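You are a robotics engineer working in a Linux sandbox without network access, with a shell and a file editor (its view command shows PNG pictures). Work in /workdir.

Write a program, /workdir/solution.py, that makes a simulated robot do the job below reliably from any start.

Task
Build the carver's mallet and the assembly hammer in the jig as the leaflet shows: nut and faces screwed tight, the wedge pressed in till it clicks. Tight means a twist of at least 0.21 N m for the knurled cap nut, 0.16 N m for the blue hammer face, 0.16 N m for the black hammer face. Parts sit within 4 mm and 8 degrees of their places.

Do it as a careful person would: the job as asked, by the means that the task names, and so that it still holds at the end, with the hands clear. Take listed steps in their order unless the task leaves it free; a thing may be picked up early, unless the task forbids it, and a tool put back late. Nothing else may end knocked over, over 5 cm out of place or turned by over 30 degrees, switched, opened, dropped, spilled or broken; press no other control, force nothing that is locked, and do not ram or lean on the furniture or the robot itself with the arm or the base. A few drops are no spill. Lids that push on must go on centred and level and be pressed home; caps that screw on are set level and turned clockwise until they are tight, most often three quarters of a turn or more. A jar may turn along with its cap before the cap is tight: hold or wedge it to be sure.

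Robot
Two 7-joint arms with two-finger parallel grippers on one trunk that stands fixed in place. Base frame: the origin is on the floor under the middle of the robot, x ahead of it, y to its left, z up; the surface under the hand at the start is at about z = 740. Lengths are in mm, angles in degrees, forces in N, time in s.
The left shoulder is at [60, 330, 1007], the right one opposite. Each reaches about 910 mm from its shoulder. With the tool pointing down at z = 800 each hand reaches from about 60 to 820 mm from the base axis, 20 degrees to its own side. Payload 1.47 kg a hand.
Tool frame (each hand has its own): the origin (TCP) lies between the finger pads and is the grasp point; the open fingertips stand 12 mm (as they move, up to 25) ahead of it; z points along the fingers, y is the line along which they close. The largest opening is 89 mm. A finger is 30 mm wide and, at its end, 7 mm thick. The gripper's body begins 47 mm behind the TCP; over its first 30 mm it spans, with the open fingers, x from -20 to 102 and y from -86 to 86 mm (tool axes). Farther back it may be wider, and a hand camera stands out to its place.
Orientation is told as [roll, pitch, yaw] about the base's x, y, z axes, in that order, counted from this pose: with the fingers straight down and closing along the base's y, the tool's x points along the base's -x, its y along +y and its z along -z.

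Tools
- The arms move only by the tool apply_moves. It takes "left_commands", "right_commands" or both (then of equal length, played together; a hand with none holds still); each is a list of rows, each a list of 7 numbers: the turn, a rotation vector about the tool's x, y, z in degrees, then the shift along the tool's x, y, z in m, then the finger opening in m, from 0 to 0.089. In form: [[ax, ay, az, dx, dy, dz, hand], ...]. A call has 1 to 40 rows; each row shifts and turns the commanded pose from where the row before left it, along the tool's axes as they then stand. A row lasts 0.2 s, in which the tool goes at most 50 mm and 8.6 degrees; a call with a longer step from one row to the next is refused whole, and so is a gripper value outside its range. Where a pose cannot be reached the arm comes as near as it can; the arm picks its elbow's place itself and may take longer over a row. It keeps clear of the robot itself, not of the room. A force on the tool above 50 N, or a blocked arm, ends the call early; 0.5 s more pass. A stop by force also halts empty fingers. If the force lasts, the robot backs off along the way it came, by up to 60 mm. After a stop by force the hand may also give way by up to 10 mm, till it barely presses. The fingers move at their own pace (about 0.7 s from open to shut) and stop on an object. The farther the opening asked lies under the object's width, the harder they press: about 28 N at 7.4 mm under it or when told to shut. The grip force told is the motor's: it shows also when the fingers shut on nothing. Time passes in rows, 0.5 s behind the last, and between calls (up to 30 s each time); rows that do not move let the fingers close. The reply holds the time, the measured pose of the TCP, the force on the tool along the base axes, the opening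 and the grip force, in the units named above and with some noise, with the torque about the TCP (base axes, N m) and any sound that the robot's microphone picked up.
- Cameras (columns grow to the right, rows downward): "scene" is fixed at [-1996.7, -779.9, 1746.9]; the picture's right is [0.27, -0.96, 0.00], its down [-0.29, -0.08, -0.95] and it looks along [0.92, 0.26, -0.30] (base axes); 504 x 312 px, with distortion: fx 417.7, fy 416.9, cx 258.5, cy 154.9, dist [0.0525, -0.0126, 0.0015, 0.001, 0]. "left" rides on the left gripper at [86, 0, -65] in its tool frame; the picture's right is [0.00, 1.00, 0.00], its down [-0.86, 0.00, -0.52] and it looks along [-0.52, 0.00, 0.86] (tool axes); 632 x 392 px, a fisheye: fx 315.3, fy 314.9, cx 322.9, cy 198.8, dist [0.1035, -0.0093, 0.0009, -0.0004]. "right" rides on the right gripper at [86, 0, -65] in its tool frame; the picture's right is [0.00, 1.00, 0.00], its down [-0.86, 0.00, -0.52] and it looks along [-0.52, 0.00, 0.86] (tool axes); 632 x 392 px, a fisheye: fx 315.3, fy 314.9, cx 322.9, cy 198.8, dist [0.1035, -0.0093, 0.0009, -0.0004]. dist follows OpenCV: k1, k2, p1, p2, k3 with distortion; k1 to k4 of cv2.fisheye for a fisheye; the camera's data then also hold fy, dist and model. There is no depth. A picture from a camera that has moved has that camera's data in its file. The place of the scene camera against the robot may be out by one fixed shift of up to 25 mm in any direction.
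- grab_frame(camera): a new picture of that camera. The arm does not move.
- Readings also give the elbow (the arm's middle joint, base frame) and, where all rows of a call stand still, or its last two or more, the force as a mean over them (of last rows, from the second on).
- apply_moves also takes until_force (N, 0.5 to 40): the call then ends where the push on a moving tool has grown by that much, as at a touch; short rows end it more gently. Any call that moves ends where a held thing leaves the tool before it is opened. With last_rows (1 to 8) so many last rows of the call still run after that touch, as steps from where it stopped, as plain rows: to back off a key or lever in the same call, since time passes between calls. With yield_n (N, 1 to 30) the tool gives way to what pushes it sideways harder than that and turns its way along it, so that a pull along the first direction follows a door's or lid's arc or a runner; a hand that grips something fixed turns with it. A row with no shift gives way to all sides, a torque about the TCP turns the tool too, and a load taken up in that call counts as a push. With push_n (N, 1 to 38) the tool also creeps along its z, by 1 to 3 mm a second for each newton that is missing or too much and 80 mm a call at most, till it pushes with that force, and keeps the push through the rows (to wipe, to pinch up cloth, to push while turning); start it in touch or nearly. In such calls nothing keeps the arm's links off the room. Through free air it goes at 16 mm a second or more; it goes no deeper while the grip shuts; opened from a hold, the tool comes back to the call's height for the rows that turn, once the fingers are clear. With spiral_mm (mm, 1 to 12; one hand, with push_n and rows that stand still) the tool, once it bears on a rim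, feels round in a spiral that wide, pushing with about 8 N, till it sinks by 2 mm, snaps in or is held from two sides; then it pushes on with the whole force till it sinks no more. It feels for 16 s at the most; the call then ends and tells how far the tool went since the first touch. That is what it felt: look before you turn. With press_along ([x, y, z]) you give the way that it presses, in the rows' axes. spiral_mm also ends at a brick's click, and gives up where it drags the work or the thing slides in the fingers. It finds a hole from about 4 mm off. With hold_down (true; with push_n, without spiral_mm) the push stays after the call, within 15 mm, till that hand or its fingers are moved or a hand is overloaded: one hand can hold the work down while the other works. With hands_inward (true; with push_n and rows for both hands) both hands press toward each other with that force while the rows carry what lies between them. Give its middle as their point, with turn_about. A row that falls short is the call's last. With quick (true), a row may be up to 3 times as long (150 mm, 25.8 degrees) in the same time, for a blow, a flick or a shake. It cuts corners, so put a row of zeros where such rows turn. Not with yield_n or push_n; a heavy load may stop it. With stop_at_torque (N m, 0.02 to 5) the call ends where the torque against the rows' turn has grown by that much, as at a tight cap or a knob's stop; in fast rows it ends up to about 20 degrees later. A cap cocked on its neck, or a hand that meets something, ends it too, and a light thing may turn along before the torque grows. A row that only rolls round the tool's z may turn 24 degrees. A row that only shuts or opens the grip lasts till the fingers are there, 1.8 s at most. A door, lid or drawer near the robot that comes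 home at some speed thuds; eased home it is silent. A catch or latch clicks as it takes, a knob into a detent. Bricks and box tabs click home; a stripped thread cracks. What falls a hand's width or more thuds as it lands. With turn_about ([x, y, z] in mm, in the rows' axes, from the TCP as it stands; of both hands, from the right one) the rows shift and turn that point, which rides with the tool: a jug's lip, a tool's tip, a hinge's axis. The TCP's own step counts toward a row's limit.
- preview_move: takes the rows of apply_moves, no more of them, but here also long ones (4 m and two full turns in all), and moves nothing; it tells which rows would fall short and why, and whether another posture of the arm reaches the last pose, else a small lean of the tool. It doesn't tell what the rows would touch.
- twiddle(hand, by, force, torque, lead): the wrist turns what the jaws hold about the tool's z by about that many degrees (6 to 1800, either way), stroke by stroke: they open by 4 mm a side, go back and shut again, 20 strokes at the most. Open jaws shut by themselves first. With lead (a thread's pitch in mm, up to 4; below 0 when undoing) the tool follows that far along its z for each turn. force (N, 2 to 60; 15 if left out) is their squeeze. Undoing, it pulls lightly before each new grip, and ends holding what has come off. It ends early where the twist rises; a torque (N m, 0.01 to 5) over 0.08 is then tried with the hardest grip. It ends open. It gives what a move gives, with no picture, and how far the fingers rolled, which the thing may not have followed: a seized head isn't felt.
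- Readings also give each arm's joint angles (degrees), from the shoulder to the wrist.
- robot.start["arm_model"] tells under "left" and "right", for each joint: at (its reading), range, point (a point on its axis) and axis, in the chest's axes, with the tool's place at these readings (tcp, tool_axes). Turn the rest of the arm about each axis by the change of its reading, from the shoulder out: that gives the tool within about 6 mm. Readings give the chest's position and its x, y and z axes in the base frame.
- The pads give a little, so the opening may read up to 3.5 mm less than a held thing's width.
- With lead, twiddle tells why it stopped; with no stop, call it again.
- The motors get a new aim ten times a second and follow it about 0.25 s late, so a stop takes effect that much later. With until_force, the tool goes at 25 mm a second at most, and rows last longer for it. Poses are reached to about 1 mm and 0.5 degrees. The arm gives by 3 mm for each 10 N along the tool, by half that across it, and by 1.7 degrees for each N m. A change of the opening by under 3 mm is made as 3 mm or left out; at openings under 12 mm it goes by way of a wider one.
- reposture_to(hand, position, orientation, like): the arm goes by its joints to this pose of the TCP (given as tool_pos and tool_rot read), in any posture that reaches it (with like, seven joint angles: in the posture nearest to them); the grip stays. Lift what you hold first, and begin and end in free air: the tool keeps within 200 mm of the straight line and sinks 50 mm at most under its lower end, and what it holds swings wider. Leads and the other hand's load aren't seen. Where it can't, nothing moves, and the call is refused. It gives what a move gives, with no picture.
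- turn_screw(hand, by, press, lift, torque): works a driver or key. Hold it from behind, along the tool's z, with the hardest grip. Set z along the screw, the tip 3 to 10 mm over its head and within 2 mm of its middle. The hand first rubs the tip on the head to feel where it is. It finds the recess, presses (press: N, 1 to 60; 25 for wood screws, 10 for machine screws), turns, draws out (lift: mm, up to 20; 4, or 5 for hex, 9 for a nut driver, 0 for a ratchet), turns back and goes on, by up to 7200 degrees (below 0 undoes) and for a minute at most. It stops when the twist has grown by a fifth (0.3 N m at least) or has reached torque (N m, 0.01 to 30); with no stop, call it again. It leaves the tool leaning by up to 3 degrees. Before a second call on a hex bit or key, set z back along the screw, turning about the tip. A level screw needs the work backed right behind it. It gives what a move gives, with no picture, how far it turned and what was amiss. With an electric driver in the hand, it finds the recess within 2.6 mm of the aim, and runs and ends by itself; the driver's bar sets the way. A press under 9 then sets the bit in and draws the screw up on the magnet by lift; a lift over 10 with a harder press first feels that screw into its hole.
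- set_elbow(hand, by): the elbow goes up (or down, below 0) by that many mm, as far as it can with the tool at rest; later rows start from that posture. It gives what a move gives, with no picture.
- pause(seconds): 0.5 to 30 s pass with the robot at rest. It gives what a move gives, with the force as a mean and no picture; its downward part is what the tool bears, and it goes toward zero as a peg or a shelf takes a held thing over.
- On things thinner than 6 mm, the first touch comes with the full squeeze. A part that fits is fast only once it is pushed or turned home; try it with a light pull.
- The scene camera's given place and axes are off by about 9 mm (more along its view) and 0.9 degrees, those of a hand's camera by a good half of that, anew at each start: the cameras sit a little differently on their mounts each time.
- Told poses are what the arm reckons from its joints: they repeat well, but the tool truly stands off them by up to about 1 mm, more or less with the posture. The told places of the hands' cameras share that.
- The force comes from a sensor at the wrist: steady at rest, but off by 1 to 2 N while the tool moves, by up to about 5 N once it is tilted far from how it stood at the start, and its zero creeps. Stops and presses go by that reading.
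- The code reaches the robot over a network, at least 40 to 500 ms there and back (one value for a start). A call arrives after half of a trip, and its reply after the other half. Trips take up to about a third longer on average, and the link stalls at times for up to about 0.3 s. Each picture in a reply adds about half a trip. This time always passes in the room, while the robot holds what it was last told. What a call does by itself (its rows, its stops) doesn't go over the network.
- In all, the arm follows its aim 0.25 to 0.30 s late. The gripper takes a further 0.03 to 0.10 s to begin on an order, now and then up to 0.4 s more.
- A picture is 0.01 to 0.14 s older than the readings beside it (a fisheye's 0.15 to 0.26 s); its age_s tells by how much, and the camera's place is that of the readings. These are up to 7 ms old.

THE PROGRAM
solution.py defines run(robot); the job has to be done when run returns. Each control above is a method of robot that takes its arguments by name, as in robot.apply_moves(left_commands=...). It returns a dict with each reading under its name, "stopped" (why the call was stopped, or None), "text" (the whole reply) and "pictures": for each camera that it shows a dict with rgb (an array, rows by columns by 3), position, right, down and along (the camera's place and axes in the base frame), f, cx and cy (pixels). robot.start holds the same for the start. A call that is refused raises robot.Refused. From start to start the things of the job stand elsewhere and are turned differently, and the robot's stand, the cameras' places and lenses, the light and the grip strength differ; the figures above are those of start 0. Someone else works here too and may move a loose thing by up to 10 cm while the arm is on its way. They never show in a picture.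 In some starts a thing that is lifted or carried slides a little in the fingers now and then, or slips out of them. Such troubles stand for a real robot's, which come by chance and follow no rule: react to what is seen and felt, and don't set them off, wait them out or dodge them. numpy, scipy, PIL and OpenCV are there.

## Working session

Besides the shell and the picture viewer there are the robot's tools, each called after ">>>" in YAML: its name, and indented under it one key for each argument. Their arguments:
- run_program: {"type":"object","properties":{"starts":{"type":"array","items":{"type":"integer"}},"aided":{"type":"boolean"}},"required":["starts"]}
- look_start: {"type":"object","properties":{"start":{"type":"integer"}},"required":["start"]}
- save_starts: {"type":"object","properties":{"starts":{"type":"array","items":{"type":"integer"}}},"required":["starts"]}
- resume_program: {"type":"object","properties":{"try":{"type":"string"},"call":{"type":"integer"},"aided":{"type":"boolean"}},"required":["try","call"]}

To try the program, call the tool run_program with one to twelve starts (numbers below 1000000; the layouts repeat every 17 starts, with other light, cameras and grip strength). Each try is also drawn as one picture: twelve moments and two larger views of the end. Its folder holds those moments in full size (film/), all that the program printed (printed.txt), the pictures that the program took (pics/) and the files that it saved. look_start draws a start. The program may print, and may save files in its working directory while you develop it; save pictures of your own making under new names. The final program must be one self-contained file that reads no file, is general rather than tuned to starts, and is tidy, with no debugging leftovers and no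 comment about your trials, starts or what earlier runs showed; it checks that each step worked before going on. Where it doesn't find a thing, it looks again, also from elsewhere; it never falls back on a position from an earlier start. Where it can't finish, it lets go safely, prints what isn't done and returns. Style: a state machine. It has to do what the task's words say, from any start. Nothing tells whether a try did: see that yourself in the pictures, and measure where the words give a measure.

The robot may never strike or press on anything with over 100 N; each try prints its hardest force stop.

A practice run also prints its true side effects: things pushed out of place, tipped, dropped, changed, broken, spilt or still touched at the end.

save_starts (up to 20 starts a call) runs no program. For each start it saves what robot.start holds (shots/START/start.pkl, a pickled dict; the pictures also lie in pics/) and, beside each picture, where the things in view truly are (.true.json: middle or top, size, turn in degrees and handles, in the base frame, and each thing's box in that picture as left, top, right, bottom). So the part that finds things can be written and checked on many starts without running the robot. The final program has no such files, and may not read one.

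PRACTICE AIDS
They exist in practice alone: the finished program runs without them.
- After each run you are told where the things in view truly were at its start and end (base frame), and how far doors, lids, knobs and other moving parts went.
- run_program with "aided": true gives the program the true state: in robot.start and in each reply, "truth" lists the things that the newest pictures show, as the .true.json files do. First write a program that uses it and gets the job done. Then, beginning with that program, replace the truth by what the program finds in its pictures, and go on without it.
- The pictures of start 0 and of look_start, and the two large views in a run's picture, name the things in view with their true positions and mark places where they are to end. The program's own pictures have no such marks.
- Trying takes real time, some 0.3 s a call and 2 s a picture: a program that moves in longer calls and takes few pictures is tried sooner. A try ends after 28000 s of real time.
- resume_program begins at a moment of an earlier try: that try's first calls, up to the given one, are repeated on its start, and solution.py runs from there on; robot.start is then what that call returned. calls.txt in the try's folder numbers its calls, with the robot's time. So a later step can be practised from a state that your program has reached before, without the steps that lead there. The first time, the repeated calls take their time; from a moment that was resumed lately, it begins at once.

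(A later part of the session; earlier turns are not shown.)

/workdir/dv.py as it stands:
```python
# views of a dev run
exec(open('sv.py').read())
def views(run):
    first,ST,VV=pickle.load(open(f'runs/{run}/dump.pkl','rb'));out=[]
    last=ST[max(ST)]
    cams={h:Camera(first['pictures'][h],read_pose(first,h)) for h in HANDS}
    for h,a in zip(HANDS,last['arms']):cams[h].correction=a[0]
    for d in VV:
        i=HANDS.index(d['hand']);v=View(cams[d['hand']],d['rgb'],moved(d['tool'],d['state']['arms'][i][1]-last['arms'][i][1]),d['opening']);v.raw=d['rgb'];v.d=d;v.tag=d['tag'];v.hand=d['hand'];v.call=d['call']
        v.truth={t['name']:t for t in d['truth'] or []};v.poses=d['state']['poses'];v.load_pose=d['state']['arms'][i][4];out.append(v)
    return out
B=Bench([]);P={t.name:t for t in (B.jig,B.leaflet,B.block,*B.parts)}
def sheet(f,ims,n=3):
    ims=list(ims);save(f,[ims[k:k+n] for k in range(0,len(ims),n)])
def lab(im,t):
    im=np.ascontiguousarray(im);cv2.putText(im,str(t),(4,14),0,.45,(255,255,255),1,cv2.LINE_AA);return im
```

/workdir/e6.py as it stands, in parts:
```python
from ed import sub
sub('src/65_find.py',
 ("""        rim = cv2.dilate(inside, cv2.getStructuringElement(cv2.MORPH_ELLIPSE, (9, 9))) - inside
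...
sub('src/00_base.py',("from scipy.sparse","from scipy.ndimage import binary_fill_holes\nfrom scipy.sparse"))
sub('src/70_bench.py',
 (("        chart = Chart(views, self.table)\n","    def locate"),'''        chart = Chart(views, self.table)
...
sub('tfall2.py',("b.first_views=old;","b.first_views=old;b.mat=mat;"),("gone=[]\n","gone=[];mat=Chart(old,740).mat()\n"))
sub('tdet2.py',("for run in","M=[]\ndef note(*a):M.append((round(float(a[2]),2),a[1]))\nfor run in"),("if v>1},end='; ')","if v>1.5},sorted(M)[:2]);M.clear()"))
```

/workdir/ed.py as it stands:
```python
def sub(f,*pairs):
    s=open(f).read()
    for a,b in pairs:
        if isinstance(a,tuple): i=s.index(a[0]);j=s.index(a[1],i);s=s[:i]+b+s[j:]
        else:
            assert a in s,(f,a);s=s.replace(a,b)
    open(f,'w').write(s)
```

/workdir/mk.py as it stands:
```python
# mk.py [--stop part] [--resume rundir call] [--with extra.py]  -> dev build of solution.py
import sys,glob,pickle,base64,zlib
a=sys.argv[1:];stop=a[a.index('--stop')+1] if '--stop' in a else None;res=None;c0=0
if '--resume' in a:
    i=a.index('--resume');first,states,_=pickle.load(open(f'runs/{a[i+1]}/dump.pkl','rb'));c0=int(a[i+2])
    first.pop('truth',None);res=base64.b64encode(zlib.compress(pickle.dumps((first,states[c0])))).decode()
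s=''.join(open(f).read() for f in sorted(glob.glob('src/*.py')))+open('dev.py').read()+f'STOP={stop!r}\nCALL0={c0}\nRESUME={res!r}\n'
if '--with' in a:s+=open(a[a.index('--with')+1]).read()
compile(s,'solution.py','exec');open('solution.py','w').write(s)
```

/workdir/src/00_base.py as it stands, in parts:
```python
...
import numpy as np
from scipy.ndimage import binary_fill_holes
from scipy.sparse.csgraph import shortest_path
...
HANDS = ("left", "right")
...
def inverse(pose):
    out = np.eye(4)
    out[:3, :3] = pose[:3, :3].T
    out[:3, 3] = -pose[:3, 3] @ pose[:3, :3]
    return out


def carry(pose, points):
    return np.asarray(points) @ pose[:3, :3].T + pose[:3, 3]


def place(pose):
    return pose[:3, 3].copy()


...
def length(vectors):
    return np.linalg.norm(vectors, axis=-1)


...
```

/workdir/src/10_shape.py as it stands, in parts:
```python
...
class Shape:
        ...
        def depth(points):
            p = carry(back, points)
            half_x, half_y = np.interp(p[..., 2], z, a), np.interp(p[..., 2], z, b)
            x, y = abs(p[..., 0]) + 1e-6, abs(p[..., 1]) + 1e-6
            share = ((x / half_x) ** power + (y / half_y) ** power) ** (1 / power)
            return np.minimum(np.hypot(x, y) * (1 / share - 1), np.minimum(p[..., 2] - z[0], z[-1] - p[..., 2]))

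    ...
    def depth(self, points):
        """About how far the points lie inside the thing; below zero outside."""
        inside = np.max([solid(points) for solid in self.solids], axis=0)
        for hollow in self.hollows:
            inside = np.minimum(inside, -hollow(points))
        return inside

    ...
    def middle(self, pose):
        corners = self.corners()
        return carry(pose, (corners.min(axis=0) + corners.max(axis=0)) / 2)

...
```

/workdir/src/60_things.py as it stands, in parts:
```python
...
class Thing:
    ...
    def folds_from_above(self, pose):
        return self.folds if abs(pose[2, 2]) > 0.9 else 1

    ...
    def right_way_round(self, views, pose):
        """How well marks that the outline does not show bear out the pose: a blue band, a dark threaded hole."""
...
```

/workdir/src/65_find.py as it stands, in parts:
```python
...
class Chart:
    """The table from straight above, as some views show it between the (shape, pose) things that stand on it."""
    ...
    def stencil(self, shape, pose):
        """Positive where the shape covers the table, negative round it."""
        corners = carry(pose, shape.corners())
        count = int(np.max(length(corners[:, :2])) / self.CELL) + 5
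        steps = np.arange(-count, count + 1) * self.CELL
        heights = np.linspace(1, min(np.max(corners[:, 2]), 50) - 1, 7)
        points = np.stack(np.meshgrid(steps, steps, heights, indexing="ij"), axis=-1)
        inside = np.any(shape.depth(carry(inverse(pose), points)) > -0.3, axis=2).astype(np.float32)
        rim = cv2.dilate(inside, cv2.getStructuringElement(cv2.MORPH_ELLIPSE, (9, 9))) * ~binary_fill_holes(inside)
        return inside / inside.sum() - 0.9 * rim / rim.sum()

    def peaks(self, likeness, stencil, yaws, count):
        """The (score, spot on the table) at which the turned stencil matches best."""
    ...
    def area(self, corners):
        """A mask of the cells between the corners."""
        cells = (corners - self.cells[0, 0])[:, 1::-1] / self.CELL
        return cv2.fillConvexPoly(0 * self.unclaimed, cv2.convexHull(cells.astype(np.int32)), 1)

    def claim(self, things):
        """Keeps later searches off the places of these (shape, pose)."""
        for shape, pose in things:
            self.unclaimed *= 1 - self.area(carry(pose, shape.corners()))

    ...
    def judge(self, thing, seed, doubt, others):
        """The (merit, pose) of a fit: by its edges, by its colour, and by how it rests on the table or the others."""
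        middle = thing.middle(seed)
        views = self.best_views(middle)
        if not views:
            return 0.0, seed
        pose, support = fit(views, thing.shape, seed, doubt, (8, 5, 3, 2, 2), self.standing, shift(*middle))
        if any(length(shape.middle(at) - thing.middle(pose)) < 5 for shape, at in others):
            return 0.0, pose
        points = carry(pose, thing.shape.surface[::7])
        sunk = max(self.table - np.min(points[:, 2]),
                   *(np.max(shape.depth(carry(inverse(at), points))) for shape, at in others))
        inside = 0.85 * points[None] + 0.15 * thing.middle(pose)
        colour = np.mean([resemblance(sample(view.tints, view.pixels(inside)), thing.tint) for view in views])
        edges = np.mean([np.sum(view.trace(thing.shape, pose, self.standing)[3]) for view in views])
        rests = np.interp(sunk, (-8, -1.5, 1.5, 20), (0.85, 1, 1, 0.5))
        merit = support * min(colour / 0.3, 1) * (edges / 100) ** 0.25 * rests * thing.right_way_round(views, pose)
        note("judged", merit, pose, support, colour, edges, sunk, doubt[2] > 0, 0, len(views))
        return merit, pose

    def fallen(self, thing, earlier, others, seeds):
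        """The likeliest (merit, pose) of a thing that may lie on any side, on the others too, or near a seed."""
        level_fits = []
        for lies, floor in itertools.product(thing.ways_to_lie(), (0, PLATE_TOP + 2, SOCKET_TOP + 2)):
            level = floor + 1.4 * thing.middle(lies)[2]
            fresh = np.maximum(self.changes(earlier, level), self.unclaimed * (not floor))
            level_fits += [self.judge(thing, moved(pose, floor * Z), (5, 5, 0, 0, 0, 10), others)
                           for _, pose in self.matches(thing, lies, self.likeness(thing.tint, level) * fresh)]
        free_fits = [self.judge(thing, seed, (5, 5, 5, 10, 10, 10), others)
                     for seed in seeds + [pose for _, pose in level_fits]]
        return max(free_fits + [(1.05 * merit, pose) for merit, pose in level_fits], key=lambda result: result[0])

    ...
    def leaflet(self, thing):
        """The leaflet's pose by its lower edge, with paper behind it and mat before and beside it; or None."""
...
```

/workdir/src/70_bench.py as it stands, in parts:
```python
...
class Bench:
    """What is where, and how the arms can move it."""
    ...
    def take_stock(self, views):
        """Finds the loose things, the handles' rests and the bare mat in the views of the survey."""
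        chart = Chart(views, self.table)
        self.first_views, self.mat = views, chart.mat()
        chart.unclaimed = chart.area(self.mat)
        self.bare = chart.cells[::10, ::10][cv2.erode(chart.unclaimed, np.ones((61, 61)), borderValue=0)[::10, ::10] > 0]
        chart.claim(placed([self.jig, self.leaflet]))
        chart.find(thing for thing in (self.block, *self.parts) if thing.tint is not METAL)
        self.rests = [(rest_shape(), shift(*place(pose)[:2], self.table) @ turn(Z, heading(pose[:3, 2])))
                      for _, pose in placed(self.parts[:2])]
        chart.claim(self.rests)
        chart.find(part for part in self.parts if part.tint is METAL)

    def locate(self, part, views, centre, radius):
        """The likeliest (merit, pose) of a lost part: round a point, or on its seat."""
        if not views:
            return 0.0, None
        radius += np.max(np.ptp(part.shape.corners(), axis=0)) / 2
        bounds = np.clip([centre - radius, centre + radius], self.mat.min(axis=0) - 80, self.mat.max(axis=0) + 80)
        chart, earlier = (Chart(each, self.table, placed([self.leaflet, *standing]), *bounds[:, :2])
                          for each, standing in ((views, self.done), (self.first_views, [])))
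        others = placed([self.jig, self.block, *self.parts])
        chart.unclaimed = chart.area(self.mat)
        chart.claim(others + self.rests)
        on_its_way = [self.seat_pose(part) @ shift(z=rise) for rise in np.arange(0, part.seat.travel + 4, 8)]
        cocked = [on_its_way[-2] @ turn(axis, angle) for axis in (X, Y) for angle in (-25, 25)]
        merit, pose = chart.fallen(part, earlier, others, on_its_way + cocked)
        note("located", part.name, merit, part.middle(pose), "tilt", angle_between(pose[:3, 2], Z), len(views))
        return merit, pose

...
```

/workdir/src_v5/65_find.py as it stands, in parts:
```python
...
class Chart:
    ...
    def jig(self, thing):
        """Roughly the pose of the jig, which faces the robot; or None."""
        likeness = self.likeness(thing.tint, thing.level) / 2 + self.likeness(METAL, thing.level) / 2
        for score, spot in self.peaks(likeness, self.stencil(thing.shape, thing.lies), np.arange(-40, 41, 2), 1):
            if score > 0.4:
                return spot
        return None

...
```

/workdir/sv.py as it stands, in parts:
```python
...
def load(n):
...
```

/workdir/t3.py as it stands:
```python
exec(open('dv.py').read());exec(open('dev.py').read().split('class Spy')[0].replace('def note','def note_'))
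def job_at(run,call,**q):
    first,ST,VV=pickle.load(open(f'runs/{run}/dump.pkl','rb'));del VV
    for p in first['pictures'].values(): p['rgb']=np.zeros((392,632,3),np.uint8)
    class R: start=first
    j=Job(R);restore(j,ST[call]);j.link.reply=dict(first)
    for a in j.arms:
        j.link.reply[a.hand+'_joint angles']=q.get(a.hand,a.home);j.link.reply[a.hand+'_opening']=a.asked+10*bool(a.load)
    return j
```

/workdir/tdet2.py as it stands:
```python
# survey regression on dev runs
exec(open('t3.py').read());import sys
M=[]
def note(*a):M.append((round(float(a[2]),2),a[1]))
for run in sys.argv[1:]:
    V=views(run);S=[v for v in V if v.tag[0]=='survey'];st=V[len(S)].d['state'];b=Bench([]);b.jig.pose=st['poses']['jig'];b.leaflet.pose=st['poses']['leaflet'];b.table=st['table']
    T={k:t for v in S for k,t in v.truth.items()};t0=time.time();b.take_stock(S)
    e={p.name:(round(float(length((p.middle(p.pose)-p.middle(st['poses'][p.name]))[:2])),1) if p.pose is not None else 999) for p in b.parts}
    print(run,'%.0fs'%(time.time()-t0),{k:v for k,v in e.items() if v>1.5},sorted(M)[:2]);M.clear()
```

View /workdir/v/a.png

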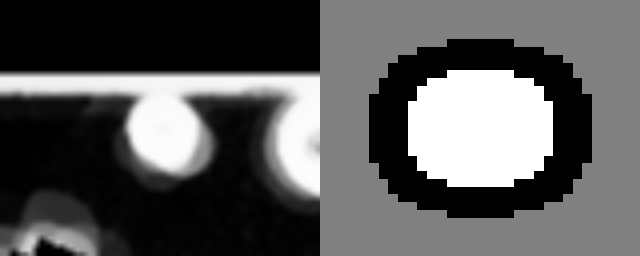

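```bash
cd /workdir && cat > t19.py <<'EOF'
exec(open('t3.py').read());import sys,os
if not os.path.exists('lk.pkl'):
  D=[]
  for run in [f'024_start{i}' for i in range(12)]+[f'021_start{i}' for i in (46,47,48,49)]+[f'023_start{i}' for i in (50,51,52,53,56,57)]:
    V=views(run);S=[v for v in V if v.tag[0]=='survey'];st=V[len(S)].d['state'];b=Bench([]);b.jig.pose=st['poses']['jig'];b.leaflet.pose=st['poses']['leaflet'];b.table=st['table']
    old=Chart.matches
    def s(self,t,l,k):
        if st['poses'][t.name] is not None:D.append((run,t.name,k.astype(np.float16),self.area(b.mat).astype(np.uint8),t.middle(st['poses'][t.name])))
        return old(self,t,l,k)
    Chart.matches=s;b.take_stock(S);Chart.matches=old
  pickle.dump(D,open('lk.pkl','wb'))
D=pickle.load(open('lk.pkl','rb'));ch=Chart([],740)
def sten(shape,pose,gap,w):
    corners=carry(pose,shape.corners());count=int(np.max(length(corners[:,:2]))/2)+w+1;steps=np.arange(-count,count+1)*2.
    pts=np.stack(np.meshgrid(steps,steps,np.linspace(1,min(np.max(corners[:,2]),50)-1,7),indexing='ij'),axis=-1)
    ins=np.any(shape.depth(carry(inverse(pose),pts))>-.3,axis=2)
    from scipy.ndimage import distance_transform_edt as E
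    d=E(~binary_fill_holes(ins));rim=(d>gap)&(d<=w);return (ins/ins.sum()-.9*rim/rim.sum()).astype(np.float32)
for gap,w,er in ((0,4,0),(0,4,5),(0,7,0),(0,7,5),(1,6,5),(2,6,0),(2,6,5),(2,8,5),(3,7,5)):
    o=[]
    for grp in (lambda t:t.tint is None,lambda t:t.tint is not None and 'handle' not in t.name):
        E_=[];R=[];Sc=[]
        for run,n,k,m,c in D:
            t=P[n]
            if not grp(t):continue
            k=k.astype(np.float32)*(cv2.erode(m,np.ones((2*er+1,)*2)))
            pk=ch.peaks(k,sten(t.shape,t.lies,gap,w),np.arange(0,360/t.folds_from_above(t.lies),30),8);e=[length((place(p)-c)[:2]) for _,p in pk];i=int(np.argmin(e));E_.append(e[i]);R.append(i);Sc.append(pk[i][0])
        o.append('e %s rank %s sc %s'%(np.sort(E_)[-4:].round(1),np.sort(R)[-3:],np.sort(Sc)[:2]))
    print(gap,w,er,' || '.join(o),flush=True)
EOF
OMP_NUM_THREADS=1 timeout 570 python3 t19.py
```

```text
0 4 0 e [ 4.9  6.8  9.1 11.1] rank [3 3 4] sc [0.34 0.4 ] || e [4.1 4.3 5.3 6.3] rank [0 0 0] sc [0.46 0.47]
0 4 5 e [4.9 5.7 6.8 9.1] rank [3 3 4] sc [0.34 0.41] || e [4.1 4.3 5.3 6.3] rank [0 0 0] sc [0.46 0.47]
0 7 0 e [4.2 4.3 4.9 5.8] rank [2 2 3] sc [0.47 0.53] || e [4.1 4.3 5.3 6.3] rank [0 0 0] sc [0.47 0.5 ]
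0 7 5 e [4.  4.3 4.9 6.4] rank [2 2 3] sc [0.47 0.56] || e [4.1 4.3 5.3 6.3] rank [0 0 0] sc [0.47 0.5 ]
1 6 5 e [3.5 4.  6.1 6.4] rank [2 2 3] sc [0.47 0.57] || e [4.3 5.  5.3 5.5] rank [0 0 0] sc [0.48 0.51]
2 6 0 e [2.7 3.  4.1 5.8] rank [1 2 3] sc [0.51 0.58] || e [4.6 5.  5.3 5.5] rank [0 0 0] sc [0.48 0.51]
2 6 5 e [2.7 4.  4.1 4.5] rank [1 2 3] sc [0.51 0.62] || e [4.6 5.  5.3 5.5] rank [0 0 0] sc [0.48 0.51]
2 8 5 e [2.7 4.  4.1 6.4] rank [1 1 3] sc [0.58 0.7 ] || e [4.3 5.  5.3 5.5] rank [0 0 0] sc [0.48 0.51]
3 7 5 e [3.6 4.  4.1 6.4] rank [1 1 3] sc [0.59 0.71] || e [4.6 5.  5.3 5.5] rank [0 0 0] sc [0.48 0.51]
```

```bash
cd /workdir && cat > e7.py <<'EOF'
from ed import sub
sub('src/65_find.py',
 ("""        rim = cv2.dilate(inside, cv2.getStructuringElement(cv2.MORPH_ELLIPSE, (9, 9))) * ~binary_fill_holes(inside)
        return inside / inside.sum() - 0.9 * rim / rim.sum()
""","""        away = self.CELL * distance_transform_edt(~binary_fill_holes(inside))
        rim = (away > 4) & (away <= 14)
        return inside / inside.sum() - 0.9 * rim / rim.sum()
"""),(", axis=2).astype(np.float32)\n        away",", axis=2)\n        away"),
 ("/ self.CELL) + 5","/ self.CELL) + 8"),
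 ("def fallen(self, thing, earlier, others, seeds):","def fallen(self, thing, earlier, mat, others, seeds):"),
 ("fresh = np.maximum(","fresh = self.area(mat) * np.maximum("),
 ("        merit = support * min(colour / 0.3, 1) * (edges / 100) ** 0.25 * rests * thing.right_way_round(views, pose)\n",
  "        merit = support * min(colour / 0.3, 1) * (edges / 100) ** 0.25 * rests * thing.right_way_round(views, pose)\n        merit *= 1.0 if len(views) > 1 else 0.6\n"))
sub('src/70_bench.py',("        chart.unclaimed = chart.area(self.mat)\n        chart.claim(others","        chart.claim(others"),("earlier, others, on_its","earlier, self.mat, others, on_its"))
sub('tdet2.py',("    T={k:t","    print([length(place(Chart([v for v in S if v.hand==h][:4],740).jig(b.jig))-place(b.jig.pose)).round().item() for h in HANDS],end=' ')\n    T={k:t"))
EOF
python3 e7.py; export OMP_NUM_THREADS=1; (timeout 560 python3 tfall2.py 3 4 5 > o3.txt 2>&1 &) ; timeout 300 python3 tdet2.py 024_start{0,1,2,3,4,5,6,7,8,9,10,11} 021_start4{6,7,8,9} 023_start50 | tr '\n' ' ' | sed 's/_start//g'; timeout 300 python3 tfall2.py 11; cat o3.txt
```

```text
Traceback (most recent call last):
  File "/workdir/tfall2.py", line 31, in <module>
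    m0,pose=b.locate(p,se,np.r_[hand[:2],740],250)
            ~~~~~~~~^^^^^^^^^^^^^^^^^^^^^^^^^^^^^^
  File "src/70_bench.py", line 111, in locate
    merit, pose = chart.fallen(part, earlier, self.mat, others, on_its_way + cocked)
                  ~~~~~~~~~~~~^^^^^^^^^^^^^^^^^^^^^^^^^^^^^^^^^^^^^^^^^^^^^^^^^^^^^^
  File "src/65_find.py", line 148, in fallen
    for _, pose in self.matches(thing, lies, self.likeness(thing.tint, level) * fresh)]
                   ~~~~~~~~~~~~^^^^^^^^^^^^^^^^^^^^^^^^^^^^^^^^^^^^^^^^^^^^^^^^^^^^^^^
  File "src/65_find.py", line 96, in matches
    stencil, folds = self.stencil(thing.shape, lies), thing.folds_from_above(lies)
                     ~~~~~~~~~~~~^^^^^^^^^^^^^^^^^^^
  File "src/65_find.py", line 59, in stencil
    away = self.CELL * distance_transform_edt(~binary_fill_holes(inside))
                       ^^^^^^^^^^^^^^^^^^^^^^
NameError: name 'distance_transform_edt' is not definedTraceback (most recent call last):
  File "/workdir/tdet2.py", line 7, in <module>
    print([length(place(Chart([v for v in S if v.hand==h][:4],740).jig(b.jig))-place(b.jig.pose)).round().item() for h in HANDS],end=' ')
                        ~~~~~~~~~~~~~~~~~~~~~~~~~~~~~~~~~~~~~~~~~~~~~~^^^^^^^
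  File "src/65_find.py", line 163, in jig
    for score, spot in self.peaks(likeness, self.stencil(thing.shape, thing.lies), np.arange(-40, 41, 2), 1):
                                            ~~~~~~~~~~~~^^^^^^^^^^^^^^^^^^^^^^^^^
  File "src/65_find.py", line 59, in stencil
    away = self.CELL * distance_transform_edt(~binary_fill_holes(inside))
                       ^^^^^^^^^^^^^^^^^^^^^^
NameError: name 'distance_transform_edt' is not defined
Traceback (most recent call last):
  File "/workdir/tfall2.py", line 31, in <module>
    m0,pose=b.locate(p,se,np.r_[hand[:2],740],250)
            ~~~~~~~~^^^^^^^^^^^^^^^^^^^^^^^^^^^^^^
  File "src/70_bench.py", line 111, in locate
    merit, pose = chart.fallen(part, earlier, self.mat, others, on_its_way + cocked)
                  ~~~~~~~~~~~~^^^^^^^^^^^^^^^^^^^^^^^^^^^^^^^^^^^^^^^^^^^^^^^^^^^^^^
  File "src/65_find.py", line 148, in fallen
    for _, pose in self.matches(thing, lies, self.likeness(thing.tint, level) * fresh)]
                   ~~~~~~~~~~~~^^^^^^^^^^^^^^^^^^^^^^^^^^^^^^^^^^^^^^^^^^^^^^^^^^^^^^^
  File "src/65_find.py", line 96, in matches
    stencil, folds = self.stencil(thing.shape, lies), thing.folds_from_above(lies)
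                     ~~~~~~~~~~~~^^^^^^^^^^^^^^^^^^^
  File "src/65_find.py", line 59, in stencil
    away = self.CELL * distance_transform_edt(~binary_fill_holes(inside))
                       ^^^^^^^^^^^^^^^^^^^^^^
NameError: name 'distance_transform_edt' is not defined
```

```bash
cd /workdir && sed -i 's/import binary_fill_holes/import binary_fill_holes, distance_transform_edt/' src/00_base.py; export OMP_NUM_THREADS=1; (timeout 560 python3 tfall2.py 3 4 5 > o3.txt 2>&1 &) ; timeout 300 python3 tdet2.py 024_start{0,1,2,3,4,5,6,7,8,9,10,11} 021_start4{6,7,8,9} 023_start50 2>&1 | tail -20 | tr '\n' ' ' | sed 's/_start//g'; timeout 300 python3 tfall2.py 11 2>&1 | tail -3; tail -3 o3.txt
```

```text
[2.0, 1.0] 0240 5s {} [(0.5, 'hammer head'), (0.5, 'wedge')] [2.0, 2.0] 0241 5s {} [(0.56, 'hammer head'), (0.59, 'wedge')] [1.0, 1.0] 0242 5s {} [(0.55, 'wedge'), (0.6, 'black ring')] [1.0, 1.0] 0243 5s {} [(0.59, 'hammer head'), (0.63, 'hammer handle')] [1.0, 1.0] 0244 5s {} [(0.56, 'wedge'), (0.59, 'blue face')] [1.0, 1.0] 0245 5s {} [(0.61, 'hammer head'), (0.63, 'hammer handle')] [1.0, 1.0] 0246 5s {} [(0.59, 'cap nut'), (0.6, 'wedge')] [2.0, 2.0] 0247 6s {} [(0.51, 'hammer head'), (0.55, 'wedge')] [1.0, 1.0] 0248 6s {} [(0.57, 'wedge'), (0.62, 'hammer head')] [2.0, 1.0] 0249 6s {} [(0.53, 'hammer head'), (0.58, 'brass disc')] [1.0, 1.0] 02410 6s {} [(0.54, 'hammer head'), (0.58, 'wedge')] [2.0, 2.0] 02411 6s {} [(0.57, 'hammer head'), (0.62, 'wedge')] [2.0, 1.0] 02146 5s {} [(0.46, 'hammer head'), (0.51, 'wedge')] [1.0, 1.0] 02147 5s {} [(0.56, 'wedge'), (0.59, 'hammer head')] [2.0, 2.0] 02148 5s {} [(0.63, 'hammer handle'), (0.63, 'hammer head')] [1.0, 1.0] 02149 5s {} [(0.58, 'hammer head'), (0.64, 'mallet handle')] [2.0, 2.0] 02350 5s {} [(0.57, 'hammer head'), (0.6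, 'hammer handle')] 11 73s search ok 14 [0.7  0.74] close ok 15 [0.6  0.73] [cap nut search m0.42 d14 n2 e189]
3 86s search ok 15 [0.58 0.64] close ok 15 [0.66 0.73] [wedge search m0.34 d440 n2 e498]
4 71s search ok 10 [0.87 0.88] close ok 12 [0.76 0.79] [cap nut search m0.46 d208 n2 e103] | cap nut(t169 f-3) m0.88 e2 a180 | [collar search m0.57 d9 n2 e276] | [blue face search m0.04 d189 n2 e188]
```

```bash
cd /workdir
python3 mk.py --with x_inj.py
```

```text
(no output)
```

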